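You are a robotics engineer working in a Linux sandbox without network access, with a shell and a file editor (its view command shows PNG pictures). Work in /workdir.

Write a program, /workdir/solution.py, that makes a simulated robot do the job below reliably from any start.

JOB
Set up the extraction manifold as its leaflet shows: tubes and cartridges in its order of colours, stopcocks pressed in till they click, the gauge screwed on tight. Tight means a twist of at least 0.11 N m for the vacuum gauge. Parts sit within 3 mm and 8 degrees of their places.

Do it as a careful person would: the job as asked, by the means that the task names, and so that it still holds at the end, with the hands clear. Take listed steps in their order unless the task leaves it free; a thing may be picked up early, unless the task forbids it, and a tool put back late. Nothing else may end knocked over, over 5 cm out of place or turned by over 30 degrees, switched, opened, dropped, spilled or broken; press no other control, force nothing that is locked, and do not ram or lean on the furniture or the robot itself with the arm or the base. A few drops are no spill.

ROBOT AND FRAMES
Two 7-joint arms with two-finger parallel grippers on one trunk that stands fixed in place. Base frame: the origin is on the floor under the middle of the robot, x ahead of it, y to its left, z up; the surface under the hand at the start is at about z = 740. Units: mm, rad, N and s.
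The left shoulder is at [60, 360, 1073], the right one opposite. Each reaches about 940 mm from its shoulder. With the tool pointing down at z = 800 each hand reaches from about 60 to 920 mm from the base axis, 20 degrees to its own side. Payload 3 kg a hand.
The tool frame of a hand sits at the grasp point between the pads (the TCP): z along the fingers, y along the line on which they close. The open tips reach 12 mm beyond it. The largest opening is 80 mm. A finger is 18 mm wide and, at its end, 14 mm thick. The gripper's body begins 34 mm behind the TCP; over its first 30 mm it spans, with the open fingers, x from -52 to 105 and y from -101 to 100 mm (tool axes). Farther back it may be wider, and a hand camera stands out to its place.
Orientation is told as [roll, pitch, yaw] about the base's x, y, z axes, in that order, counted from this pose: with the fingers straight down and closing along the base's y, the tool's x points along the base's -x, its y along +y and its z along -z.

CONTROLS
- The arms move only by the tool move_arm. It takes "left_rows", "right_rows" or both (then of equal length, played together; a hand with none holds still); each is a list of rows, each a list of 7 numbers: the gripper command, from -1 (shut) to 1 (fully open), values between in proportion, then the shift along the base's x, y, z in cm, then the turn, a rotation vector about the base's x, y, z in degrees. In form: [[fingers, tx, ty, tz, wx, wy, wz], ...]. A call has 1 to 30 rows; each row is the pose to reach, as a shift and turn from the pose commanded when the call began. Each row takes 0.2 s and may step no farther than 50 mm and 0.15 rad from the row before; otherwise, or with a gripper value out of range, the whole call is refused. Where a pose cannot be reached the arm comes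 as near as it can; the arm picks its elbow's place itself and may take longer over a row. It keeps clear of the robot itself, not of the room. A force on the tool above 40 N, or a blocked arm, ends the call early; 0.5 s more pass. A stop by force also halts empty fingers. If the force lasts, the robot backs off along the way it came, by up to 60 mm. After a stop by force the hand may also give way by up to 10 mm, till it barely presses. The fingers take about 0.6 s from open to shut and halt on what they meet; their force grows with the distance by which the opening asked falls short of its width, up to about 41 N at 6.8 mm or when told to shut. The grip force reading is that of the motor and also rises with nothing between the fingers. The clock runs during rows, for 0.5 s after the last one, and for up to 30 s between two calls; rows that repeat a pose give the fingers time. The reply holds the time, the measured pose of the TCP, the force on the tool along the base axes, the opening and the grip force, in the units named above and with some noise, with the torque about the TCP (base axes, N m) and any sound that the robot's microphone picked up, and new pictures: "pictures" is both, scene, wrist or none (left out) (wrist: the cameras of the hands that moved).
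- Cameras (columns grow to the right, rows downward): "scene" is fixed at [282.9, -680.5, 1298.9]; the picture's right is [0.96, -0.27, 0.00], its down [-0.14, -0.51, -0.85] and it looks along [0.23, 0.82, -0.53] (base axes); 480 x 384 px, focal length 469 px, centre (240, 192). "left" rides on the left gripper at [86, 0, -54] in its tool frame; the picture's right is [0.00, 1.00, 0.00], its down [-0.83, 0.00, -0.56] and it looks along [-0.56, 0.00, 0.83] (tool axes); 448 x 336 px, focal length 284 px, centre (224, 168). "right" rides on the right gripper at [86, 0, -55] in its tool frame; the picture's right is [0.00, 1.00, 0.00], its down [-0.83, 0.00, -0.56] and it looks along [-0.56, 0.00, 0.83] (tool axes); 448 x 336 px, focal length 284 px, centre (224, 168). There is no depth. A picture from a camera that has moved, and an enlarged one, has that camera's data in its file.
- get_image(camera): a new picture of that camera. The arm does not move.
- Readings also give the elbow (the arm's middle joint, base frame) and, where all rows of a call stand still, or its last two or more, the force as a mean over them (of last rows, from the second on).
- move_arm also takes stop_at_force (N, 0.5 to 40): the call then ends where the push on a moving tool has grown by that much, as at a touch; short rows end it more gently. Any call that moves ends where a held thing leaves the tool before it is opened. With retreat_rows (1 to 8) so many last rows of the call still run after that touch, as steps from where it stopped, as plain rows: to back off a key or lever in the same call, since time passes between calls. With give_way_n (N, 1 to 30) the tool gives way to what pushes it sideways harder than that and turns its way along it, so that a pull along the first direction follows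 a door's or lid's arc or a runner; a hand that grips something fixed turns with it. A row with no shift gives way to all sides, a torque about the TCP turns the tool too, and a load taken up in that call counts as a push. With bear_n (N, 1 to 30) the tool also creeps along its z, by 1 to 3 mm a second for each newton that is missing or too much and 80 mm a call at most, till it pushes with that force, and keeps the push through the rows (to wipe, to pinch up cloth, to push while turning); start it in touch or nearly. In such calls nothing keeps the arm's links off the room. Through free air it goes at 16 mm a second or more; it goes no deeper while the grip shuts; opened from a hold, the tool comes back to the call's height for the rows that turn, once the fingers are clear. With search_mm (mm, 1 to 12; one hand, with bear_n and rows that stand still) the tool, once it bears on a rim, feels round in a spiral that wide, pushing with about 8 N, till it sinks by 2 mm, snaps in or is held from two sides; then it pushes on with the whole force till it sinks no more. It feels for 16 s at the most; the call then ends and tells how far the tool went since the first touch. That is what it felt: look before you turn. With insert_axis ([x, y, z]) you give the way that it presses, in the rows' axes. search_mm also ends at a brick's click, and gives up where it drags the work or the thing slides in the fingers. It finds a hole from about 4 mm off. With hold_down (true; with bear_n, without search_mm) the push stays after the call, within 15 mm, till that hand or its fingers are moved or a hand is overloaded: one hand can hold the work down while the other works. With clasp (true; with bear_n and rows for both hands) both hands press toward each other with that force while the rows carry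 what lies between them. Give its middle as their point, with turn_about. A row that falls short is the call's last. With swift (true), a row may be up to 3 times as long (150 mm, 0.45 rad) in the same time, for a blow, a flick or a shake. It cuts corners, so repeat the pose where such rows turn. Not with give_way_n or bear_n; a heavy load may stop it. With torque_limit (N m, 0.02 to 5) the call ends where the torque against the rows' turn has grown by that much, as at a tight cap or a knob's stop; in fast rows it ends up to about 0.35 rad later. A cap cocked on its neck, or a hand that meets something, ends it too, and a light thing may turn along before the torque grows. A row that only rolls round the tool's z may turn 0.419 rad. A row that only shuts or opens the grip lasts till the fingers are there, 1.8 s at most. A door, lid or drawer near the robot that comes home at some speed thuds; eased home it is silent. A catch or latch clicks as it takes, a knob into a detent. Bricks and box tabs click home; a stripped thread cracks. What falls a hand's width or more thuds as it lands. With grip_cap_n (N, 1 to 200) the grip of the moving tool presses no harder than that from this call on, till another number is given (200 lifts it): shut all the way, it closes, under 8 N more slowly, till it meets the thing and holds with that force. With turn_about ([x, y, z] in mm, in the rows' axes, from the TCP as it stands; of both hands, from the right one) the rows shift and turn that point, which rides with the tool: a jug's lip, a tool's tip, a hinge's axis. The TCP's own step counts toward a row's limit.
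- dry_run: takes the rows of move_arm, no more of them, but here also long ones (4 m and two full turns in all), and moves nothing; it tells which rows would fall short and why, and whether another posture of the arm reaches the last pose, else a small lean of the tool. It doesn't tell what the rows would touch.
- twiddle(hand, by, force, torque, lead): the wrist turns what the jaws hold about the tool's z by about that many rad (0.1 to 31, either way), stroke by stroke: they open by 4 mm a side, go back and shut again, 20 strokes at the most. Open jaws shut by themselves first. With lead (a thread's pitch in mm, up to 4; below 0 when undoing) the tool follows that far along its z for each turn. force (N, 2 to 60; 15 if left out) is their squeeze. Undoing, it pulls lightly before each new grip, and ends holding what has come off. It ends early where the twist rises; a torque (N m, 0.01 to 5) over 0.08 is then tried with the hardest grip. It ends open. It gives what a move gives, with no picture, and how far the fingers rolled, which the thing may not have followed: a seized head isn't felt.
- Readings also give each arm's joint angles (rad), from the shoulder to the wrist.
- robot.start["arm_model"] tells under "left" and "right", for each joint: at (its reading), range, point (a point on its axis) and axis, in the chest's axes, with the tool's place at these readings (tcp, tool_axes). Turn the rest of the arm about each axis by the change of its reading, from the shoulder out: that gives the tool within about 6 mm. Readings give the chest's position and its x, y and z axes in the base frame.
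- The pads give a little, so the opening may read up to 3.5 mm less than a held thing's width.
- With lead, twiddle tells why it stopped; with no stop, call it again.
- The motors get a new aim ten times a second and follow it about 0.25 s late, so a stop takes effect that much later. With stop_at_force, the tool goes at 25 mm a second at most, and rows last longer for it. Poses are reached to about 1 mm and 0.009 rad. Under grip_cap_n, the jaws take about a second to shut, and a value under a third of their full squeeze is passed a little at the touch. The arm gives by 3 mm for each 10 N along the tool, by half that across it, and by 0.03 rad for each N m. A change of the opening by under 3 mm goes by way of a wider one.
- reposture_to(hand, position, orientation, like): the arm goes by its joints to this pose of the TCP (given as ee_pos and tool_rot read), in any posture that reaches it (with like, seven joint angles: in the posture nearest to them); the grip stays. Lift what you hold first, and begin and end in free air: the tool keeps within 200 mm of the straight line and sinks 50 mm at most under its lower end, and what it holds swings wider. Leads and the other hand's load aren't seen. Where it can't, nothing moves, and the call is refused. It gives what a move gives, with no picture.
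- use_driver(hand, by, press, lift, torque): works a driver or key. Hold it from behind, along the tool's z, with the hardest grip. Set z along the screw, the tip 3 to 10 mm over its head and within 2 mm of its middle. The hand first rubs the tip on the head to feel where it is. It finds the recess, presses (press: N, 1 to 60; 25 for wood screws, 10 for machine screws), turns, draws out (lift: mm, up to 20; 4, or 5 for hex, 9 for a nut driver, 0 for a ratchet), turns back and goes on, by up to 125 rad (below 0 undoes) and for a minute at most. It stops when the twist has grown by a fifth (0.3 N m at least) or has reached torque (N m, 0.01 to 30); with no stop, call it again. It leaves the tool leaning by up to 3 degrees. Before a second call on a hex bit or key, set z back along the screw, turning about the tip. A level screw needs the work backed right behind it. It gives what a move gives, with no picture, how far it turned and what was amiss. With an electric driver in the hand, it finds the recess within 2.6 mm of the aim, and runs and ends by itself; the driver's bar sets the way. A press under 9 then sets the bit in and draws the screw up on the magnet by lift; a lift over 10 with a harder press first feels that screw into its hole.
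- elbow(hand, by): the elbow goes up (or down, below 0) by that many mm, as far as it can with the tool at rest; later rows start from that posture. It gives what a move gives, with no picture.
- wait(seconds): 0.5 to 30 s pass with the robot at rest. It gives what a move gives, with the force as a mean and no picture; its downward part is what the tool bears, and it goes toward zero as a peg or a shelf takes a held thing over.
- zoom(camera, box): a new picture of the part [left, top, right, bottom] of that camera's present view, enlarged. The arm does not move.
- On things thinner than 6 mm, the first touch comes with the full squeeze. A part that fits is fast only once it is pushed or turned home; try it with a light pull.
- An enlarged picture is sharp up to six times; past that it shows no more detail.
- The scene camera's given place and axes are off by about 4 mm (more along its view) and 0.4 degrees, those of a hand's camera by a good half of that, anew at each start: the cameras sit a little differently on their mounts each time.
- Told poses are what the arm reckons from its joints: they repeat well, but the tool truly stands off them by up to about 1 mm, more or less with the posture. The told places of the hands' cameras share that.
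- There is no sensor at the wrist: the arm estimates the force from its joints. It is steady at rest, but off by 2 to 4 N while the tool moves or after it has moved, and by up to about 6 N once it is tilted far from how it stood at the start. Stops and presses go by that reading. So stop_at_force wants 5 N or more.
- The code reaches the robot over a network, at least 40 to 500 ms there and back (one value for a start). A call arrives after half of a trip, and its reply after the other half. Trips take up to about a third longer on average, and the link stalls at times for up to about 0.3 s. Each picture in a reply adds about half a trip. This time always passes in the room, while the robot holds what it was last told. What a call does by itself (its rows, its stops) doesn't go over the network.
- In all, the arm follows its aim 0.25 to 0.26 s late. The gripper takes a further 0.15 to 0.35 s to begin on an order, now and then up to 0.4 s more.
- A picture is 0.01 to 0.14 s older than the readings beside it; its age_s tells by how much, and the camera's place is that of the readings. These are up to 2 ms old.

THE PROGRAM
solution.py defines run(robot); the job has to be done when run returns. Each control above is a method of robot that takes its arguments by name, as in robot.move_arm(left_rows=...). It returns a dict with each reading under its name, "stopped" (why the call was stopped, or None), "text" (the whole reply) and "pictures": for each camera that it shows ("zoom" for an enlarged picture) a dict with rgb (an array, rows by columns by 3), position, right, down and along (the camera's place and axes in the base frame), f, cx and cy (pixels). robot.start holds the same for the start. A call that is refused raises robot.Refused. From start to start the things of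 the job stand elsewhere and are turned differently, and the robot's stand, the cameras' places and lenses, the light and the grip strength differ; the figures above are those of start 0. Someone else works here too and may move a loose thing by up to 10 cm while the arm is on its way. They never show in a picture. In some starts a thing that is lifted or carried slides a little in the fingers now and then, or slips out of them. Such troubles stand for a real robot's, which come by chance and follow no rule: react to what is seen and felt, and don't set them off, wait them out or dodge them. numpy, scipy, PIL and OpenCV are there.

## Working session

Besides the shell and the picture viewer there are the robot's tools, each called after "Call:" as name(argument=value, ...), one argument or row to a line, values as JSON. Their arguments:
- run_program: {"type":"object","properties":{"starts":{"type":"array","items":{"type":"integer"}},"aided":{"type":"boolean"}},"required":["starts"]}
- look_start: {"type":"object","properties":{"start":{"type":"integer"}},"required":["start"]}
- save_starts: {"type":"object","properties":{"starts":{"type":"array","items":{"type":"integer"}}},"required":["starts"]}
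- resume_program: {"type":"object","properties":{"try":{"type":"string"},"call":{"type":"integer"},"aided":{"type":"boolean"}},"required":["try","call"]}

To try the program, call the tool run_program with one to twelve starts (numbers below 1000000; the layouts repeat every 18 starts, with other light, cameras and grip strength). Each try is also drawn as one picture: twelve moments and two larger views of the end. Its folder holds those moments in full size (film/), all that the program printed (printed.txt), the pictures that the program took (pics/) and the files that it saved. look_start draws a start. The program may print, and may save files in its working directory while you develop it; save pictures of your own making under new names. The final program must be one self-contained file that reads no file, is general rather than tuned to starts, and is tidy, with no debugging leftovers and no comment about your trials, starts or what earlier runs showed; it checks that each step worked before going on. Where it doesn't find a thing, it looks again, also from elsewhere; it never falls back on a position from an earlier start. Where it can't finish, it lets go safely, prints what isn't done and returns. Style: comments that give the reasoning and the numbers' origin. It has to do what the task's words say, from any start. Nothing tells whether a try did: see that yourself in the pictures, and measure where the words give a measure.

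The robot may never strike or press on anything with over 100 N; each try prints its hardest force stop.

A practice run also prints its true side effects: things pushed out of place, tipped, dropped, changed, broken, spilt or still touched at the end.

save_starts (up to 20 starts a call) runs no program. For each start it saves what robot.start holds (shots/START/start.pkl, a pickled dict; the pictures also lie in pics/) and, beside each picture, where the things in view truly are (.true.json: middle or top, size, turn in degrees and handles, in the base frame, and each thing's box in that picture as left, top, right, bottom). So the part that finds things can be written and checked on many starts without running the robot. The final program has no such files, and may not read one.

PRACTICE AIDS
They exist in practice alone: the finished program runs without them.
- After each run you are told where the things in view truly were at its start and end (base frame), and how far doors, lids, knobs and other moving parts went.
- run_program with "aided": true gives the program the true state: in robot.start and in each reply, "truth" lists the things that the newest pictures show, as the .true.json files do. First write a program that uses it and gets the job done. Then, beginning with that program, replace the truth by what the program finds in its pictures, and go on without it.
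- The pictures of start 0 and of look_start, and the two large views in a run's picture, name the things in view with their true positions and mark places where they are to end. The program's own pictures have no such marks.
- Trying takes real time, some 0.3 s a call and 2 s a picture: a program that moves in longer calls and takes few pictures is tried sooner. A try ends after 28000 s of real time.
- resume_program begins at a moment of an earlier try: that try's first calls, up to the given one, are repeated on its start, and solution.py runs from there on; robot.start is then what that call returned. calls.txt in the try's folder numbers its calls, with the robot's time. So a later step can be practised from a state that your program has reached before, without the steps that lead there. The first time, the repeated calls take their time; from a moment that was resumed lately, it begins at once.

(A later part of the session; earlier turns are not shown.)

```bash
cd /workdir && cat src/i_job.py; cat devlog.py; cat lg.sh build.sh
```

```text
# --------------------------------------------------------------------------------------------------
# The job, in the leaflet's order
# --------------------------------------------------------------------------------------------------

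TRIES = 5               # of each step
# Costs of plans. A plain grasp with room to spare costs 2; one with only 1.5 mm beside the fingers, 5 more.
EASY, SHIFTING = 6.0, 4.0


class Job:
    def __init__(self, robot):
        self.robot, self.bench = robot, Bench()
        self.mover = Mover(robot, self.bench)
        self.eyes = Eyes(self.bench, self.mover)
        self.hands = Hands(self.bench, self.mover, self.eyes)
        self.tight = False

    def attempt(self, step, *arguments):
        for again in range(TRIES):
            try:
                if again:
                    self.hands.recover()
                return step(*arguments)
            except Exception as trouble:            # a refused call or a failed fit is a trouble like any other
                print(f'Trouble: {trouble}.')
        raise Trouble(f'it went wrong {TRIES} times over')

    def do(self):
        """Goes through the leaflet's steps, and once more through those that the last look finds undone."""
        bench = self.bench
        self.eyes.survey()
        self.attempt(self.sink_carrier)
        for colour, y in zip(bench.order, PLACES):
            self.attempt(self.stand_tube, next(tube for tube in bench.tubes if tube.colour == colour), y)
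        self.clear_round_tank()
        self.attempt(self.close_lid)
        # The inner ports come first, while the hand can still get at them past the outer ones.
        inner_first = sorted(zip(bench.order, PLACES), key=lambda pair: abs(pair[1]))
        for _ in range(2):
            for colour, y in inner_first:
                if not self.stopcock_at(y):
                    self.attempt(self.press_stopcock, y)
            for colour, y in inner_first:
                cartridge = next(part for part in bench.cartridges if part.colour == colour)
                if not cartridge.placed:
                    self.attempt(self.plug_cartridge, cartridge, y)
            self.attempt(self.click_again)
            if not bench.gauge.placed:
                self.attempt(self.set_gauge)
                self.attempt(self.tighten_gauge)
            self.review()
            if not self.undone():
                break

    def sink_carrier(self):
        """It is held by its 14 mm post, and stands 11 mm up in the tank."""
        carrier, tank = self.bench.carrier, self.bench.tank
        self.eyes.find(carrier)
        self.eyes.inspect(tank)
        seat = Seat(spun(tank.T @ pose(11 * Z), 180), TANK_TOP - 11)
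        arm, place = self.hands.pick(carrier, lambda: top_grasps(carrier, 108 * Z, 14, (90, 270), LEANS), seat)
        self.hands.put(arm, place, seat, 110)

    def stand_tube(self, tube, y):
        """Only when they close across the tank do the fingers pass its rim. They let go 3 mm short."""
        carrier, hands = self.bench.carrier, self.hands
        self.eyes.find(tube)
        if not tube.upright:
            self.rack_tube(tube, BLOCK_PLACES)
        y *= np.sign(carrier.T[:3, 1] @ self.bench.tank.T[:3, 1])
        seat = Seat(spun(carrier.T @ pose((0, y, 3.6)), 180), TANK_TOP - 14.6, 3)
        if hands.plan(tube, hands.handling(tube), seat).cost > EASY:
            self.rack_tube(tube, BLOCK_PLACES[:1])
        hands.put(*hands.pick(tube, lambda: hands.handling(tube), seat, 20), seat)

    def rack_tube(self, tube, holes):
        """Stands a tube in the empty block: one that has fallen, or one that the other hand must take over."""
        tray = self.bench.tray.T
        seat = Seat([spun(tray @ pose(hole), 15) for hole in holes], 30, force=10)
        self.hands.put(*self.fetch([tube], seat), seat)
        tube.T, tube.placed = pose(tube.T[:3, 3], tray[:3, :3]), False

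    def shift_cost(self, part, room=None):
        return self.hands.plan(part, self.hands.handling(part), room=room).cost

    def access(self, part, room):
        """The cost of getting at a lying part in this room, at once or by shifting it first."""
        direct = self.hands.plan(part, self.hands.handling(part, True), room=room).cost
        return direct if direct < EASY else min(direct, self.shift_cost(part, room) + SHIFTING)

    def hemmed_in(self):
        """The parts that the built-up manifold would make hard to get at. The hand is at ease 150 mm from it."""
        bench = self.bench
        bare = [bench.tank, bench.lid, *bench.mounted(), *bench.scattered()]
        later, bare, parts = bench.room(bare, True), bench.room(bare), []
        for part in bench.scattered():
            if from_tank(bench.home, part.middle) < 150:
                cost = self.access(part, later)
                parts += [part] * bool(cost > EASY + 2 and cost > self.access(part, bare) + 2)
        return parts

    def clear_round_tank(self):
        """Shifts those parts now, while the tank can still be gripped by its wall and drawn away from them."""
        bench = self.bench
        self.eyes.look_for(bench.parts)
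        try:
            for _ in bench.scattered():
                parts = self.hemmed_in()
                if not parts:
                    break
                self.attempt(self.free, min(parts, key=self.shift_cost))
        finally:
            if bench.tank.T is not None and apart(bench.tank.T, bench.home) > 12:
                self.hands.recover()
                self.attempt(self.move_tank, bench.home)

    def make_room(self, part):
        """Moves the tank as far from a part as the hand needs: on the tray, and clear of racks and leaflet."""
        bench, tank = self.bench, self.bench.tank
        places = np.array([bench.home @ pose((x, y, 0)) for x in range(-140, 61, 10) for y in range(-60, 231, 10)])
        bare = bench.room([tank, *bench.parts])
        tools = [places @ pose((-WALL, 0, 118), about(Z, yaw) @ DOWN) for yaw in (90, 270)]
        costs = np.min([strain(arm, tool, bare) for arm in self.mover.arms for tool in tools], 0)
        costs += np.linalg.norm((places - tank.T)[:, :3, 3], axis=1) / 30
        for other, where in self.in_way(places).items():
            costs[where] += self.shift_cost(other) if other in (bench.lid, *bench.scattered()) else np.inf
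        distances = np.array([from_tank(place, part.middle) for place in places])
        best, least = None, self.shift_cost(part, Room(bare.solids + tank.solids(), bare.floors))
        for distance in (70, 100, 130, 170):
            k = np.where(distances > distance, costs, np.inf).argmin()
            if distances[k] > distance and costs[k] < np.inf:
                room = Room(bare.solids + [solid.at(places[k]) for solid in tank.bulk], bare.floors)
                cost = self.shift_cost(part, room) + costs[k] / 5
                best, least = (places[k], cost) if cost < least else (best, least)
        if best is not None:
            self.move_tank(best)

    def in_way(self, places):
        """The loose parts that are in the tank's way to any of these places, and to which of them."""
        tank = self.bench.tank
        hits = {part: swept(tank.solids(), (places - tank.T)[:, :3, 3], carry(part.T, part.skin))
                for part in self.bench.parts if part.T is not None and not part.placed}
        return {part: where for part, where in hits.items() if where.any()}

    def move_tank(self, place):
        """Moves the tank with all that is in it, after clearing its way."""
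        bench, tank = self.bench, self.bench.tank
        bench.berth = place
        for part in sorted(self.in_way(place[None]), key=self.shift_cost):
            self.hands.shift(part)
        bench.berth = bench.home
        riders = {part: inverse(tank.T) @ part.T for part in bench.mounted()}
        for part in riders:
            part.T = None
        self.attempt(self.hands.drag, tank, place)
        for part, T in riders.items():
            part.T = tank.T @ T

    def free(self, part, seat=None):
        """Shifts a part to a clear spot, and before it what keeps the hand from it: other parts, or the tank."""
        bench = self.bench
        self.eyes.find(part)
        movable = not bench.lid.placed
        for _ in range(4):
            cost = self.shift_cost(part)
            if cost < EASY:
                break
            near = {other: self.shift_cost(other) for other in bench.scattered()
                    if other is not part and np.linalg.norm(other.middle - part.middle) < 130}
            near = {other: effort for other, effort in near.items() if effort < 2 * EASY}
            if near and self.shift_cost(part, bench.room([part, *near])) + 2 < cost:
                self.hands.shift(min(near, key=lambda other: near[other] + np.linalg.norm(other.middle - part.middle) / 50
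                                     + min(self.shift_cost(part, bench.room([part, other])), 30)))
            elif movable and self.shift_cost(part, bench.room([part, *near, bench.tank, *bench.mounted()])) + 2 < cost:
                self.make_room(part)
                movable = False
            else:
                break
        self.hands.shift(part, seat)

    def fetch(self, parts, seat):
        """Picks up the handiest of these lying parts so that it can be stood on the seat."""
        hands = self.hands
        costs = [hands.plan(part, hands.handling(part, True), seat).cost for part in parts]
        part = parts[int(np.argmin(costs))]
        if min(costs) > EASY + 2:
            shifts = [self.shift_cost(part) for part in parts]
            if min(costs) == np.inf or min(costs) > min(shifts) + SHIFTING:
                part = parts[int(np.argmin(shifts))]
                self.free(part, seat)
        return hands.pick(part, lambda: hands.handling(part, True), seat)

    def close_lid(self):
        lid, tank = self.bench.lid, self.bench.tank
        self.eyes.find(lid)
        seat = Seat(spun(tank.T @ pose((TANK_TOP - PLUG) * Z), 180), PLUG, force=10)
        arm, place = self.hands.pick(lid, lambda: self.hands.handling(lid), seat)
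        self.hands.insert(arm, place, seat)
        self.hands.let_go(arm)
        self.hands.check(lid, place)

    def port(self, y):
        """Where a stopcock sits at this y of the tank, with its handle to the front as the leaflet shows."""
        lid, front = self.bench.lid.T, self.bench.tank.T[:3, 0]
        return lid @ pose(R=about(Z, 0 if lid[:3, 0] @ front > 0 else 180)) @ pose((0, y, LID_TOP), about(Z, 180))

    def stopcock_at(self, y):
        return next((part for part in self.bench.stopcocks
                     if part.placed and np.linalg.norm((part.T - self.port(y))[:3, 3]) < 10), None)

    def unclicked(self):
        """How many of the stopcocks in the lid have, by ear, not clicked in or come loose again."""
        return sum(part.placed for part in self.bench.stopcocks) - sum(arm.clicks for arm in self.mover.arms)

    def press_stopcock(self, y):
        """Stands a stopcock loosely in an outer port, takes it anew from above, and presses it home.

        Once it has clicked it no longer turns, and the way it lay decides where its handle points in
        the first grasp. Let go 4 mm short, it drops into the port without a click.
        """
        bench, hands = self.bench, self.hands
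        loose = [part for part in bench.stopcocks if not part.placed]
        self.eyes.look_for(loose)
        loose = [part for part in loose if part.T is not None]
        if not loose:
            raise Trouble('no loose stopcock is to be seen')
        stopcock = next((part for part in loose if part.upright), None)
        if not stopcock:
            outer = [self.port(end) for end in ((y,) if abs(y) == PLACES[0] else (PLACES[0], PLACES[-1]))]
            seat = Seat([spun(port, 15) for port in outer], 8.8, 4, 13)
            arm, place = self.fetch(loose, seat)
            stopcock = arm.load
            hands.insert(arm, place, seat)
            hands.let_go(arm)
            stopcock.T = shifted(place, Z)
        seat = Seat(self.port(y), 8.8, force=13)
        arm, place = hands.pick(stopcock, lambda: hands.handling(stopcock), seat)
        clicks = arm.clicks
        hands.insert(arm, place, seat)
        if arm.clicks == clicks:
            hands.lower(arm, shifted(stopcock.T, -6 * Z), 20, 1.5)
        hands.let_go(arm)
        hands.check(stopcock, place, arm)
        if self.unclicked() > 0:
            hands.press(carry(stopcock.T, 25 * Z))

    def plug_cartridge(self, cartridge, y):
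        """Its tip goes 10 mm into the stopcock, till its shoulder bears."""
        self.eyes.find(cartridge)
        stopcock = self.stopcock_at(y)
        seat = Seat(spun(stopcock.T @ pose(25 * Z), 15), 9.8, force=14, socket=stopcock)
        self.hands.put(*self.fetch([cartridge], seat), seat)

    def click_again(self):
        """A push from the side can pop a stopcock out of its catch; one on its cartridge clicks it back in."""
        for cartridge in self.bench.cartridges:
            if self.unclicked() > 0:
                self.hands.press(carry(cartridge.T, 66 * Z))

    def gauge_tool(self, yaw):
        """The tool over the gauge, its camera away from the tank, turned from there by this yaw."""
        return self.bench.gauge.T @ pose(34 * Z) @ pose(R=self.bench.gauge.T[:3, :3].T @ self.bench.tank.T[:3, :3]
                                                        @ about(Z, 90 + yaw) @ DOWN)

    def set_gauge(self):
        """Its neck drops 6 mm over the valve's stud before the thread takes."""
        gauge = self.bench.gauge
        self.eyes.find(gauge)
        seat = Seat(spun(self.bench.tank.T @ pose((0, -143, 76)), 15), 6)
        arm, place = self.fetch([gauge], seat)
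        self.hands.put(arm, place, seat)

    def tighten_gauge(self):
        """Turns it 40 degrees at a time, which is all that the hand can swing beside the tank.

        The thread is 4 turns long. The pads slip at 0.3 N m, so 0.2 leaves a margin on either side.
        """
        gauge, room = self.bench.gauge, self.bench.room([self.bench.gauge])
        ends = np.array([self.gauge_tool(20), self.gauge_tool(-20)])
        arm = min(self.mover.arms, key=lambda hand: strain(hand, ends, room).sum())
        self.mover.travel(arm, shifted(ends[0], 50 * Z), 50)
        if arm.move(ends[0], step=5, stop_at_force=10):
            raise Trouble('the fingers met something on their way down to the gauge')
        stops = 0
        for stroke in range(60):
            arm.move(shifted(ends[0], -min(stroke / 9, 4) * Z), opening=48)
            arm.note(self.robot.twiddle(hand=arm.name, by=0.7, force=15, torque=0.2, lead=1))
            stops = stops + 1 if 'rose to the torque' in (arm.reply['stopped'] or '') else 0
            if stops == 2:          # a second stroke confirms that it was the gauge that resisted
                break
        arm.move(shifted(arm.tool, 60 * Z), step=15, opening=50)
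        self.tight = stops == 2
        if not self.tight:
            raise Trouble('the gauge does not come tight')

    def review(self):
        """Looks at the manifold from the front, for parts that later work has knocked off or raised."""
        bench = self.bench
        arm = self.mover.vantage(carry(bench.tank.T, 180 * Z), 280, unit((0.85, 0, -0.5)))
        for part in (*bench.stopcocks, *bench.cartridges):
            try:
                self.eyes.inspect(part, arm)
            except Trouble as trouble:
                print(f'Trouble: {trouble}.')
        for part in bench.cartridges:
            if part.placed and part.T[2, 3] > self.port(0)[2, 3] + 25 + 2.5:
                self.hands.press(carry(part.T, 66 * Z))

    def undone(self):
        return ([part.name for part in self.bench.parts if not part.placed]
                + ['clicking every stopcock in'] * (self.unclicked() > 0) + ['tightening the gauge'] * (not self.tight))

    def withdraw(self):
        for arm in self.mover.arms:
            try:
                if arm.load:
                    self.hands.set_down(arm, shifted(arm.source, Z))
                self.mover.park(arm)
            except (Trouble, self.robot.Refused) as trouble:
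                print(f'Trouble: {trouble}.')


def run(robot):
    job = Job(robot)
    try:
        job.do()
    except Exception as trouble:
        print(f'Stopping: {trouble}.')
    job.withdraw()
    print(f'Not done: {", ".join(job.undone())}.' if job.undone() else 'The manifold is set up.')


# ---- development only ----
import pickle as _pickle, time as _time, base64 as _b64, traceback as _tb
np.set_printoptions(suppress=True, precision=2, linewidth=220)
class D: done=(); calls=0; last=0; t=0; truth=[]; pics=0; state=None; skip=(); t0=_time.process_time(); out=None; bench=None
def log(*a):
    if D.out is None: D.out=open('log.txt','w')
    print(f'[{D.calls} {D.t:.0f}s]',*a,file=D.out,flush=True)
def keep(name, *things): _pickle.dump(things, open(name + '.pkl', 'wb'))
def vdump(v): return dict(rgb=v.rgb, f=v.f, cx=v.centre[0], cy=v.centre[1], camera=v.camera, clear=v.clear)
def extra(r): return [l[:150] for l in r['text'].split('\n') if l and not l.startswith(('left', 'right', 'chest', 'time', 'picture', 'zoom'))]
def say(a, what=''):
    log(f"{what} {a.name} p{a.tool[:3,3].round(1)} z{a.tool[:3,2].round(2)} F{a.reply[a.name+'_contact_force']} gap {a.gap} gf {a.reply[a.name+'_grasp_force']}")
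class Spy:
    def __init__(s,r): s.r=r; s.start=r.start; s.Refused=r.Refused
    def __getattr__(s,n):
        def f(*a,**k):
            r=getattr(s.r,n)(*a,**k); D.calls+=1
            if n!='zoom': D.last=D.calls
            if n in('zoom','get_image'): D.pics+=1
            D.t=r.get('time',D.t); D.truth=r.get('truth') or D.truth
            if n not in('zoom','get_image') and extra(r): log('     !',n,extra(r))
            return r
        return f
_C={'stopcock':(5,0,8),'cartridge':(0,0,28),'tank':(0,-29,66),'lid':(0,0,21.5),'carrier':(0,0,56),'gauge':(0,0,16),'tube':(0,0,50)}
def vs(thing,T=None):
    T=thing.T if T is None else T
    if T is None: return 'None'
    c=carry(T,_C[thing.kind]); key={'tube':'collection'}.get(thing.kind,thing.kind); L=[t for t in D.truth if key in t['name']]
    s=f'at {c.round(0)} tilt {angle(T[:3,2],Z):.0f}'
    if L:
        t=min(L,key=lambda t:np.linalg.norm(t['centre']-c)); s+=f" ERR {(c-t['centre']).round(1)} ttilt {t['tilt']}"
        if thing.kind in('tank','lid','carrier'): s+=f" dyaw {wrapped(heading(T[:3,1])-t['yaw'],180):.1f}"
    return s
def wrap(cls,name):
    def deco(g):
        f=getattr(cls,name); setattr(cls,name,lambda self,*a,**k:g(f,self,*a,**k))
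    return deco
_fit=fit; _shares=[]
def fit(*a,**k):
    T,q=_fit(*a,**k); _shares.append(round(q,2)); return T,q
def _views(tag,thing,views,T0):
    keep(f'v{D.calls:04d}_{tag}',thing.kind,thing.colour,T0,thing.T,[vdump(v) for v in views],[(a.white,a.tool,a.grip) for a in D.arms],[(s.T,s.half,s.round) for s in D.bench.room([thing]).solids])
@wrap(Eyes,'measure')
def _(f,self,thing,views):
    T0=thing.T; _shares.clear()
    if not thing.upright: return f(self,thing,views)
    r=f(self,thing,views); _views('measure',thing,views,T0)
    log(f'  measure {thing.name} {_shares} moved {(thing.T-T0)[:3,3].round(1)} {np.degrees(rotvec(thing.T[:3,:3]@T0[:3,:3].T)).round(0)}',vs(thing)); return r
@wrap(Eyes,'locate')
def _(f,self,thing,view,point):
    _shares.clear(); r=f(self,thing,view,point); _views('locate',thing,[view],pose(point)); log(f'  locate {thing.name} {_shares[1::2]} {r} p {point.round(0)}',vs(thing)); return r
@wrap(Eyes,'measure_grip')
def _(f,self,arm,socket=None):
    th=arm.load; T0=th.T; S0=socket and socket.T; _shares.clear(); look=arm.look; V=[]
    arm.look=lambda *a:(V.append(look(*a)),V[-1])[1]
    r=f(self,arm,socket); del arm.look; _views('grip',th,V,T0); R=arm.tool[:3,:3].T
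    log(f'  grip {th.name} {_shares} slid {(R@(carry(th.T,th.core)-carry(T0,th.core))).round(1)} {np.degrees(R@rotvec(th.T[:3,:3]@T0[:3,:3].T)).round(0)}',vs(th),f'socket {(socket.T-S0)[:3,3].round(1)} '+vs(socket) if socket else '')
    return r
@wrap(Hands,'plan')
def _(f,self,thing,grasps,seat=None,arm=None,room=None):
    p=f(self,thing,grasps,seat,arm,room)
    if arm and p.arm: g=p.grasp; log(f'  grasp {thing.name} {arm.name} cost {p.cost:.1f} toolz {g.tools[0][:3,2].round(2)} w {g.widths[0]:.0f} axis {g.grips[0][:3,2].round(2)} at {g.grips[0][:3,3].round(1)}')
    return p
@wrap(Hands,'pick')
def _(f,self,thing,*a,**k):
    log('PICK',thing.name); r=f(self,thing,*a,**k); say(r[0],'  holds'); return r
@wrap(Hands,'lower')
def _(f,self,arm,place,force,step):
    th=arm.load; r=f(self,arm,place,force,step); say(arm,f'  lower {th.name} off {(th.T-place)[:3,3].round(1)}'); return r
@wrap(Hands,'shift')
def _(f,self,part,*a):
    log('SHIFT',part.name); return f(self,part,*a)
@wrap(Arm,'swing')
def _(f,self,*a):
    log('  swing',self.name); return f(self,*a)
_print=print
def print(*a,**k):
    if 'file' not in k and str(a[0]).startswith(('Trouble','Stopping')):
        s=_tb.format_exc().strip(); log('TROUBLE',s.split('\n')[-1] if 'Trouble' in s.split('\n')[-1] else s)
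    _print(*a,**k)
@wrap(Hands,'let_go')
def _(f,self,arm,*a):
    if arm.load.kind=='tank': say(arm,'  dragged')
    return f(self,arm,*a)
def _things(b): return [b.tray,b.leaflet,b.tank,*b.parts]
@wrap(Job,'attempt')
def _(f,self,step,*a):
    b=self.bench; name=step.__name__; key=(name,)+tuple(getattr(x,'colour',x) for x in a if not isinstance(x,(dict,list,np.ndarray)))
    if name in D.skip or key in D.done: return None
    if name not in('move_tank','drag'):
        keep(f'state{D.last:04d}',dict(things=[(t.T,t.last,t.placed) for t in _things(b)],order=b.order,home=b.home,seed=self.hands.seed,done=self.done,
            arms=[(x.mount,x.white,x.opening,x in self.mover.parked,x.clicks) for x in self.mover.arms],calls=D.last))
    log('STEP',*key,*[x[:3,3].round() for x in a if isinstance(x,np.ndarray) and x.ndim==2],f'state{D.last} cpu {_time.process_time()-D.t0:.0f} pics {D.pics}')
    f(self,step,*a)
    if name in('sink_carrier','stand_tube','close_lid'): self.done[key]=None
@wrap(Job,'clear_round_tank')
def _(f,self):
    if not self.bench.lid.placed and 'cleared' not in self.done: f(self); self.done['cleared']=None
@wrap(Job,'do')
def _(f,self):
    try: f(self)
    except Exception: log(_tb.format_exc()); raise
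@wrap(Hands,'press')
def _(f,self,top):
    log('PRESS',top.round()); return f(self,top)
@wrap(Job,'review')
def _(f,self):
    log('REVIEW'); return f(self)
@wrap(Job,'__init__')
def _(f,self,robot):
    if D.state:
        r=robot.get_image(camera='left'); robot.start=dict(robot.start,pictures={'left':r['pictures']['left'],'right':robot.get_image(camera='right')['pictures']['right']})
    f(self,robot); self.done={}; D.bench=self.bench; D.arms=self.mover.arms
    if D.state:
        s=_pickle.loads(_b64.b64decode(D.state))[0]; b=self.bench
        for t,x in zip(_things(b),s['things']): t.T,t.last,t.placed=x
        b.order,b.home,self.hands.seed,self.done=s['order'],s['home'],s['seed'],s['done']; b.berth=b.home; D.calls+=s['calls']; D.done=set(self.done)
        for a,x in zip(self.mover.arms,s['arms']):
            a.mount,a.white,a.opening=x[:3]; a.clicks=x[4]
            if x[3]: self.mover.parked.add(a)
        self.eyes.survey=lambda:None
_run=run
def run(robot):
    try: _run(Spy(robot))
    except Exception: log(_tb.format_exc()); print(_tb.format_exc()[-700:])
    print(f'robot {D.t:.0f}s cpu {_time.process_time()-D.t0:.0f}s calls {D.calls} pics {D.pics}')
#!/bin/bash
# lg.sh run start from to : log lines between call numbers
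awk -v a=$3 -v b=$4 '{ if (match($0,/^\[[0-9]+/)) n=substr($0,2,RLENGTH-1)+0; if(n>=a&&n<=b) print }' /workdir/runs/$1_start$2/log.txt | sed -E 's/ +/ /g; s/! move_arm \["?.?stopped in row ([0-9]+) \((left|right) hand\): the force on the tool changed by as much as was asked[^]]*(, .heard[^]]*)?\]/touch \1\3/; s/; the commanded pose is now the measured one//; s/\[ /[/g; s/ \]/]/g; s/<run_path>.Trouble: //; s/np.float64//g' | cut -c1-${5:-220}
#!/bin/bash
# build.sh: clean program. build.sh dev [state.pkl|-] ['extra python']: with logging, optionally resuming from a saved state
cd /workdir
cat src/*.py > solution.py
if [ -n "$1" ]; then
  cat devlog.py >> solution.py
  if [ -n "$2" ] && [ "$2" != "-" ]; then echo "D.state='$(base64 -w0 $2)'" >> solution.py; fi
  if [ -n "$3" ]; then if [ -f "$3" ]; then cat "$3" >> solution.py; else echo "$3" >> solution.py; fi; fi
fi
python -c "import ast;ast.parse(open('solution.py').read())" && wc -l solution.py
```

```bash
cd /workdir && ls runs | tail -20; grep -n "STEP\|TROUBLE\|SHIFT" runs/023_start20/log.txt | cut -c1-170 | head -70
```

```text
020_start12
020_start15
020_start2
021_start13
021_start19
021_start21
021_start22
021_start24
021_start25
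021_start34
021_start5
022_start5
023_start20
023_start23
023_start26
023_start31
023_start39
023_start40
023_start42
023_start52
14:[35 83s] STEP sink_carrier state34 cpu 32 pics 20
25:[55 123s] STEP stand_tube red 69.0 state54 cpu 33 pics 25
34:[73 159s] STEP stand_tube yellow 29.0 state72 cpu 35 pics 29
43:[91 195s] STEP stand_tube green -29.0 state90 cpu 37 pics 33
52:[109 232s] STEP stand_tube blue -69.0 state108 cpu 39 pics 37
61:[126 261s] STEP free None state125 cpu 55 pics 41
62:[126 261s] SHIFT lid
68:[139 319s] SHIFT green cartridge
75:[155 368s] STEP drag None [560. 287. 745.] state154 cpu 102 pics 44
82:[169 399s] SHIFT stopcock
89:[186 451s] STEP free blue state185 cpu 134 pics 48
90:[186 451s] SHIFT blue cartridge
97:[201 513s] STEP free red state200 cpu 157 pics 50
98:[201 513s] SHIFT red cartridge
105:[216 559s] STEP move_tank [550. 107. 745.] state216 cpu 170 pics 52
106:[216 559s] STEP drag None [550. 107. 745.] state216 cpu 171 pics 52
113:[229 583s] STEP close_lid state228 cpu 172 pics 54
167:[303 673s] TROUBLE <run_path>.Trouble: the lid does not go in
175:[318 699s] TROUBLE <run_path>.Trouble: the fingers met something on their way down to the lid
181:[327 714s] TROUBLE <run_path>.Trouble: the fingers met something on their way down to the lid
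187:[336 730s] TROUBLE <run_path>.Trouble: the fingers met something on their way down to the lid
193:[345 745s] TROUBLE <run_path>.Trouble: the fingers met something on their way down to the lid
211:[345 745s] TROUBLE <run_path>.Trouble: it went wrong 5 times over
```

```bash
cd /workdir && ./lg.sh 023 20 126 345 190 | grep -v "touch" | head -90
```

```text
[126 261s] measure blue tube [0.51] moved [0.1 0.3 0.1] [-0. -0. 0.] at [551. 37. 810.] tilt 0 ERR [-0.2 0.4 -1.1] ttilt 0
[126 261s] STEP free None state125 cpu 55 pics 41
[126 261s] SHIFT lid
[126 261s] PICK lid
[129 298s] measure lid [0.9] moved [-0.1 0.2 0.3] [0. -0. -0.] at [585. 338. 768.] tilt 0 ERR [-0.1 -0.3 0.8] ttilt 0 dyaw -0.0
[129 298s] grasp lid left cost 2.8 toolz [-0.14 0. -0.99] w 24 axis [0.14 0. -0.99] at [-4.9 0. 35.2]
[134 307s] holds left p[585. 337.2 826.7] z[-0.14 -0. -0.99] F[0.1, 0.6, -2.8] gap 13.9 gf 31.0
[136 315s] lower lid off [-0.2 -0.2 -0.2] left p[606.8 526.5 776.9] z[-0. -0.14 -0.99] F[-0.1, 0.3, 0.3] gap 13.9 gf 31.3
[139 319s] SHIFT green cartridge
[139 319s] PICK green cartridge
[143 337s] locate green cartridge [0.65, 0.26] True p [472. 215. 756.] at [462. 219. 755.] tilt 87 ERR [0.3 -0.2 -0.2] ttilt 88
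[143 337s] grasp green cartridge right cost 3.9 toolz [0.05 -0. -1.] w 29 axis [1. -0. -0.] at [-26.9 0. 7.1]
[148 350s] holds right p[461. 218.2 806.1] z[0.04 -0. -1.] F[-0.8, 0.2, -1.1] gap 14.3 gf 30.7
[150 360s] lower green cartridge off [0.7 0.1 -0.9] right p[630.1 -320.3 756.5] z[0. -0.04 -1.] F[-0.4, 0.5, -0.5] gap 14.3 gf 31.4
[155 368s] locate green cartridge [0.74, 0.31] True p [631. -333. 750.] at [629. -322. 749.] tilt 87 ERR [0.2 -0. -0.2] ttilt 88
[155 368s] STEP drag None [560. 287. 745.] state154 cpu 102 pics 44
[155 368s] PICK tank
[158 378s] measure tank [0.3] moved [0. 0.7 -0.3] [0. -0. -0.] at [550. 79. 811.] tilt 0 ERR [0.2 -0.1 -1.4] ttilt 0 dyaw 0.0
[158 378s] grasp tank left cost 2.2 toolz [-0. -0. -1.] w 18 axis [0. 0. -1.] at [-0. -40.5 118.]
[163 386s] holds left p[590.2 107.6 863.1] z[0. 0. -1.] F[-0.4, -2.5, 0.2] gap 8.0 gf 30.8
[164 391s] dragged left p[603.8 288. 868.3] z[-0. 0. -1.] F[2.4, 1.4, -7.9] gap 9.2 gf 30.5
[169 399s] measure tank [0.36] moved [9.4 0.1 -0.5] [-0. -0. -0.] at [572. 260. 811.] tilt 0 ERR [0. -0.3 -1.3] ttilt 0 dyaw -0.3
[169 399s] SHIFT stopcock
[169 399s] PICK stopcock
[173 417s] locate stopcock [0.5, 0.28] True p [621. 71. 753.] at [628. 73. 751.] tilt 91 ERR [0.8 -0.1 -0.8] ttilt 90
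[173 417s] grasp stopcock right cost 1.8 toolz [0.01 -0.01 -1.] w 34 axis [-1. -0. 0.] at [12.5 0. 6.7]
[178 429s] holds right p[623.5 75.9 804.3] z[0.01 -0.01 -1.] F[-0.8, -0.6, -0.6] gap 23.0 gf 31.0
[180 437s] lower stopcock off [-0.3 0. -0.1] right p[392.9 266. 761.1] z[0. -0.01 -1.] F[-0.6, 0.2, 0.3] gap 23.0 gf 31.4
[186 451s] locate stopcock [0.43, 0.23] True p [388. 266. 754.] at [393. 260. 752.] tilt 90 ERR [-0. -1.1 0.3] ttilt 90
[186 451s] STEP free blue state185 cpu 134 pics 48
[186 451s] SHIFT blue cartridge
[186 451s] PICK blue cartridge
[189 485s] locate blue cartridge [0.82, 0.36] True p [622. -10. 755.] at [630. 0. 755.] tilt 89 ERR [0.7 0.3 0.2] ttilt 88
[189 485s] grasp blue cartridge left cost 3.7 toolz [0.23 0.37 -0.9] w 29 axis [-0.89 0. -0.45] at [21.4 0. 21.4]
[194 497s] holds left p[628.8 -0.2 809.] z[0.23 0.37 -0.9] F[0.7, -1.6, -0.8] gap 13.8 gf 30.7
[196 504s] lower blue cartridge off [0.3 -0.8 0.4] left p[394.4 114.3 766.5] z[0.23 0.37 -0.9] F[0.4, -1.3, 1.7] gap 13.8 gf 30.9
[201 513s] locate blue cartridge [0.84, 0.41] True p [389. 105. 758.] at [394. 115. 755.] tilt 87 ERR [-0.8 0.4 -0.4] ttilt 88
[201 513s] STEP free red state200 cpu 157 pics 50
[201 513s] SHIFT red cartridge
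[201 513s] PICK red cartridge
[203 531s] locate red cartridge [0.74, 0.28] True p [484. 124. 755.] at [482. 113. 755.] tilt 88 ERR [0. 0.3 -0.2] ttilt 88
[203 531s] grasp red cartridge left cost 2.6 toolz [0.18 0.45 -0.88] w 26 axis [0.89 -0. 0.45] at [-32.1 0. -5.2]
[208 543s] holds left p[483.4 115.9 809.3] z[0.17 0.45 -0.88] F[-0.7, -0.4, -0.2] gap 13.8 gf 30.9
[210 550s] lower red cartridge off [-0.3 -0.4 0.4] left p[431.7 519.4 760.5] z[-0.3 0.38 -0.88] F[-1.1, -0.5, 0.7] gap 13.8 gf 30.6
[215 556s] locate red cartridge [0.74, 0.37] True p [427. 526. 751.] at [433. 517. 749.] tilt 87 ERR [0. 0.3 -0.3] ttilt 88
[216 559s] STEP move_tank [550. 107. 745.] state216 cpu 170 pics 52
[216 559s] STEP drag None [550. 107. 745.] state216 cpu 171 pics 52
[216 559s] PICK tank
[218 562s] measure tank [0.31] moved [0.1 -0.2 -0.1] [0. -0. 0.] at [572. 259. 811.] tilt 0 ERR [0.2 -0.5 -1.4] ttilt 0 dyaw 0.0
[218 562s] grasp tank left cost 3.0 toolz [-0. -0. -1.] w 18 axis [0. 0. -1.] at [0. 40.5 118.]
[223 570s] holds left p[531.9 288.4 862.5] z[0. -0. -1.] F[0.3, -0.2, 1.2] gap 8.0 gf 31.4
[224 575s] dragged left p[508.6 106. 869.6] z[-0. -0.01 -1.] F[-6.9, 2.6, -3.2] gap 9.4 gf 31.0
[229 583s] measure tank [0.35] moved [-11.2 1.1 -0.5] [-0. -0. 0.] at [538. 78. 811.] tilt 0 ERR [-0.1 -0.1 -1.1] ttilt 0 dyaw 0.2
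[229 583s] STEP close_lid state228 cpu 172 pics 54
[229 583s] PICK lid
[232 592s] measure lid [0.82] moved [0.3 -1. -0.6] [-0. -0. 0.] at [607. 526. 762.] tilt 0 ERR [0.1 -0.3 1.1] ttilt 0 dyaw -0.0
[232 592s] grasp lid left cost 2.6 toolz [0. 0. -1.] w 24 axis [-0. 0. -1.] at [-0. 0. 35.5]
[237 601s] holds left p[607.7 525.7 821.] z[-0. -0. -1.] F[0.7, 0.0, -2.6] gap 13.9 gf 30.8
[238 601s] grip lid [0.39, 0.84] slid [0.2 -0. -4.5] [0. 7. -0.] at [608. 528. 811.] tilt 7 ERR [0.7 1.8 4.2] ttilt 0 dyaw 0.1 
[240 606s] grip lid [0.88, 0.88] slid [0.2 -0. -0.3] [0. 0. 0.] at [538. 107. 911.] tilt 0 ERR [1.5 -0.2 5.4] ttilt 7 dyaw -0.5 
[242 610s] lower lid off [1.4 0.3 9.5] left p[536.1 107.3 908.] z[0.13 0. -0.99] F[2.7, 0.7, -0.2] gap 13.9 gf 31.2
[244 611s] grip lid [0.5, 0.91] slid [3.7 0.1 -0.9] [-0. 7. 0.] at [538. 108. 903.] tilt 7 ERR [2. -0.1 5.6] ttilt 1 dyaw 0.2 
[246 614s] lower lid off [-1.4 -1. 14.2] left p[533.7 106. 912.2] z[0.23 0. -0.97] F[0.5, 0.3, -0.8] gap 13.9 gf 30.9
[248 615s] grip lid [0.94, 0.94] slid [0.1 0. -0.1] [-0. 0. 0.] at [536. 106. 908.] tilt 1 ERR [1.3 0.1 5.8] ttilt 7 dyaw 0.1 
[250 618s] lower lid off [0.3 0.1 14.8] left p[537.3 107. 912.7] z[0.25 0. -0.97] F[0.0, -0.8, -1.7] gap 13.9 gf 31.3
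[252 619s] grip lid [0.95, 0.95] slid [0.1 -0. -0.1] [0. 0. -0.] at [540. 107. 909.] tilt 0 ERR [0.7 -0.1 5.6] ttilt 7 dyaw 0.3 
[254 622s] lower lid off [-0.2 -0. 15.] left p[532.5 106.9 912.8] z[0.25 0. -0.97] F[-0.8, -0.4, 1.4] gap 13.9 gf 31.4
[256 623s] grip lid [0.95, 0.95] slid [-0. 0. 0.] [-0. 0. 0.] at [536. 107. 908.] tilt 0 ERR [0.8 0.4 5.3] ttilt 8 dyaw 0.1 
[258 627s] lower lid off [0.4 -0.8 14.8] left p[536.2 108. 912.7] z[0.26 -0. -0.97] F[-0.2, -2.4, -0.7] gap 13.9 gf 31.4
[260 628s] grip lid [0.96, 0.96] slid [0.2 0. -0.1] [-0. 0. 0.] at [539. 109. 908.] tilt 0 ERR [0.8 -0.4 5.3] ttilt 7 dyaw 0.5 
[262 630s] lower lid off [-0.4 0.7 15.3] left p[533.3 105.7 913.1] z[0.26 0. -0.97] F[0.0, -0.2, -1.8] gap 13.9 gf 31.3
[264 631s] grip lid [0.94, 0.94] slid [0.2 -0.1 -0.1] [0. 0. 0.] at [537. 105. 909.] tilt 0 ERR [0.6 0.3 5.7] ttilt 7 dyaw 0.2 
[266 634s] lower lid off [0.2 -0.9 15.3] left p[534. 107.9 913.1] z[0.27 -0. -0.96] F[0.1, -0.5, 0.4] gap 13.9 gf 30.2
[268 635s] grip lid [0.95, 0.95] slid [-0. 0. 0.] [-0. 0. -0.] at [536. 108. 908.] tilt 0 ERR [0.5 -0.7 5.2] ttilt 8 dyaw 0.4 
[270 639s] lower lid off [0.5 0.7 15.4] left p[536.5 105.8 913.2] z[0.26 0. -0.97] F[-0.1, 0.0, -0.6] gap 13.9 gf 31.2
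[272 640s] grip lid [0.95, 0.95] slid [0. 0. 0.] [0. 0. 0.] at [540. 106. 908.] tilt 0 ERR [0.7 -0.1 4.8] ttilt 7 dyaw 0.0 
[274 643s] lower lid off [0. -0.3 15.6] left p[538.3 106.6 913.4] z[0.27 0. -0.96] F[-0.7, 0.2, 0.0] gap 13.9 gf 30.7
[276 644s] grip lid [0.95, 0.95] slid [0. 0. -0.] [-0. 0. 0.] at [542. 107. 908.] tilt 0 ERR [0.5 -0.3 5.3] ttilt 8 dyaw 0.5 
[278 647s] lower lid off [1. 0. 15.4] left p[532. 106.8 913.2] z[0.27 0. -0.96] F[1.9, 0.2, 0.6] gap 13.9 gf 31.4
[280 648s] grip lid [0.95, 0.95] slid [-0. -0. -0.] [0. -0. -0.] at [535. 107. 908.] tilt 0 ERR [0.6 -0.5 6.] ttilt 8 dyaw 0.5 
[282 651s] lower lid off [-0.1 -1.2 15.3] left p[537.7 107.6 913.] z[0.27 -0. -0.96] F[-0.8, -1.1, 0.3] gap 13.9 gf 30.6
[284 652s] grip lid [0.94, 0.94] slid [0.1 0. 0.] [-0. 0. 0.] at [541. 108. 909.] tilt 0 ERR [0.7 -0.5 5.8] ttilt 8 dyaw 0.1 
[286 655s] lower lid off [0.6 0.9 15.4] left p[532. 105.9 913.1] z[0.28 0. -0.96] F[2.6, 0.2, 0.3] gap 13.9 gf 31.1
[288 656s] grip lid [0.95, 0.95] slid [-0. 0. 0.] [-0. 0. 0.] at [535. 105. 908.] tilt 0 ERR [0.7 -0.6 5.2] ttilt 8 dyaw 0.2 
[290 660s] lower lid off [0.5 -0.8 15.6] left p[531.9 108. 913.4] z[0.27 -0. -0.96] F[1.1, -2.9, -0.9] gap 13.9 gf 30.9
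[292 660s] grip lid [0.93, 0.93] slid [0.1 -0.1 -0.] [0. 0. 0.] at [535. 108. 908.] tilt 0 ERR [0.8 -0.1 5.6] ttilt 8 dyaw 0.1 
[294 664s] lower lid off [0.3 1.1 15.4] left p[538.2 106.2 913.2] z[0.28 0. -0.96] F[0.7, -0.7, -0.7] gap 13.9 gf 30.9
[296 665s] grip lid [0.92, 0.92] slid [0. 0. 0.] [-0. 0. 0.] at [541. 106. 909.] tilt 0 ERR [0.9 -0.1 5.6] ttilt 8 dyaw 0.4 
[298 668s] lower lid off [0.7 -2.6 15.7] left p[535.3 108.1 913.5] z[0.28 -0. -0.96] F[-0.2, -3.1, -1.5] gap 13.9 gf 31.5
[300 669s] grip lid [0.94, 0.94] slid [0.1 -0.1 0.] [0. 0. -0.] at [538. 109. 908.] tilt 1 ERR [1. -0.4 5.4] ttilt 7 dyaw -0.4 
```

```bash
cd /workdir/tmp && cat sh.py; python sh.py 023 20 238 240 244 2>&1 | tail -5
```

```text
"""sh.py run start call... : dumps with the fitted outline"""
from a2 import *
ims=[]; run,st=sys.argv[1:3]
for c in sys.argv[3:]:
    if ':' in c: st,c=c.split(':')
    f=sorted(glob.glob(f'/workdir/runs/{run}_start{st}/v{int(c):04d}_*.pkl'))[0]
    th,T0,T,V,A,S=load(f); im=draw(V[0],[(th.shape,T)] if T is not None else [],1.0); cv2.putText(im,f'{st}:{c}',(4,14),0,.5,(255,255,0)); ims.append(im)
save('a1',ims,min(3,len(ims)))
```

View /workdir/tmp/a1.png

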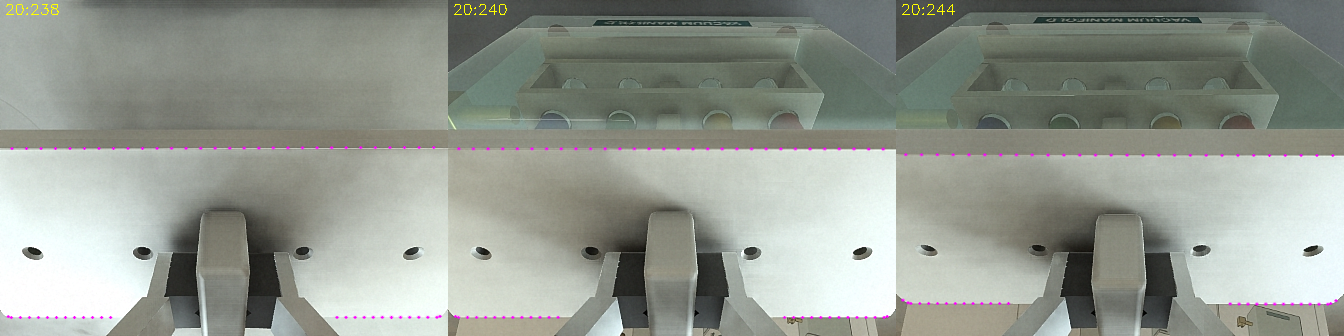

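```bash
cd /workdir && grep -n "STEP\|TROUBLE\|SHIFT" runs/023_start23/log.txt | cut -c1-150 | head -50
```

```text
13:[22 53s] STEP sink_carrier state20 cpu 28 pics 15
24:[43 105s] STEP stand_tube red 69.0 state42 cpu 31 pics 20
33:[60 138s] STEP stand_tube yellow 29.0 state59 cpu 32 pics 24
42:[77 169s] STEP stand_tube green -29.0 state76 cpu 34 pics 28
51:[96 209s] STEP stand_tube blue -69.0 state95 cpu 36 pics 32
60:[114 248s] STEP free green state113 cpu 56 pics 36
61:[114 248s] SHIFT green cartridge
68:[129 316s] STEP free None state128 cpu 83 pics 38
69:[129 316s] SHIFT lid
75:[141 373s] STEP drag None [560. 328. 746.] state141 cpu 116 pics 39
82:[154 399s] SHIFT stopcock
89:[169 436s] STEP free None state168 cpu 138 pics 43
90:[169 436s] SHIFT stopcock
97:[186 502s] STEP move_tank [500. 158. 746.] state186 cpu 154 pics 45
98:[186 502s] STEP drag None [500. 158. 746.] state186 cpu 154 pics 45
105:[200 536s] STEP close_lid state199 cpu 156 pics 47
115:[218 571s] STEP press_stopcock 29.0 state217 cpu 158 pics 51
137:[254 647s] STEP press_stopcock -29.0 state254 cpu 167 pics 58
149:[278 706s] TROUBLE <run_path>.Trouble: the stopcock is not where it should be
206:[382 909s] TROUBLE <run_path>.Trouble: the stopcock does not go in
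265:[489 1115s] TROUBLE <run_path>.Trouble: the stopcock does not go in
322:[594 1318s] TROUBLE <run_path>.Trouble: the stopcock does not go in
324:[597 1329s] TROUBLE <run_path>.Trouble: the stopcock slipped out of the fingers
342:[597 1329s] TROUBLE <run_path>.Trouble: it went wrong 5 times over
```

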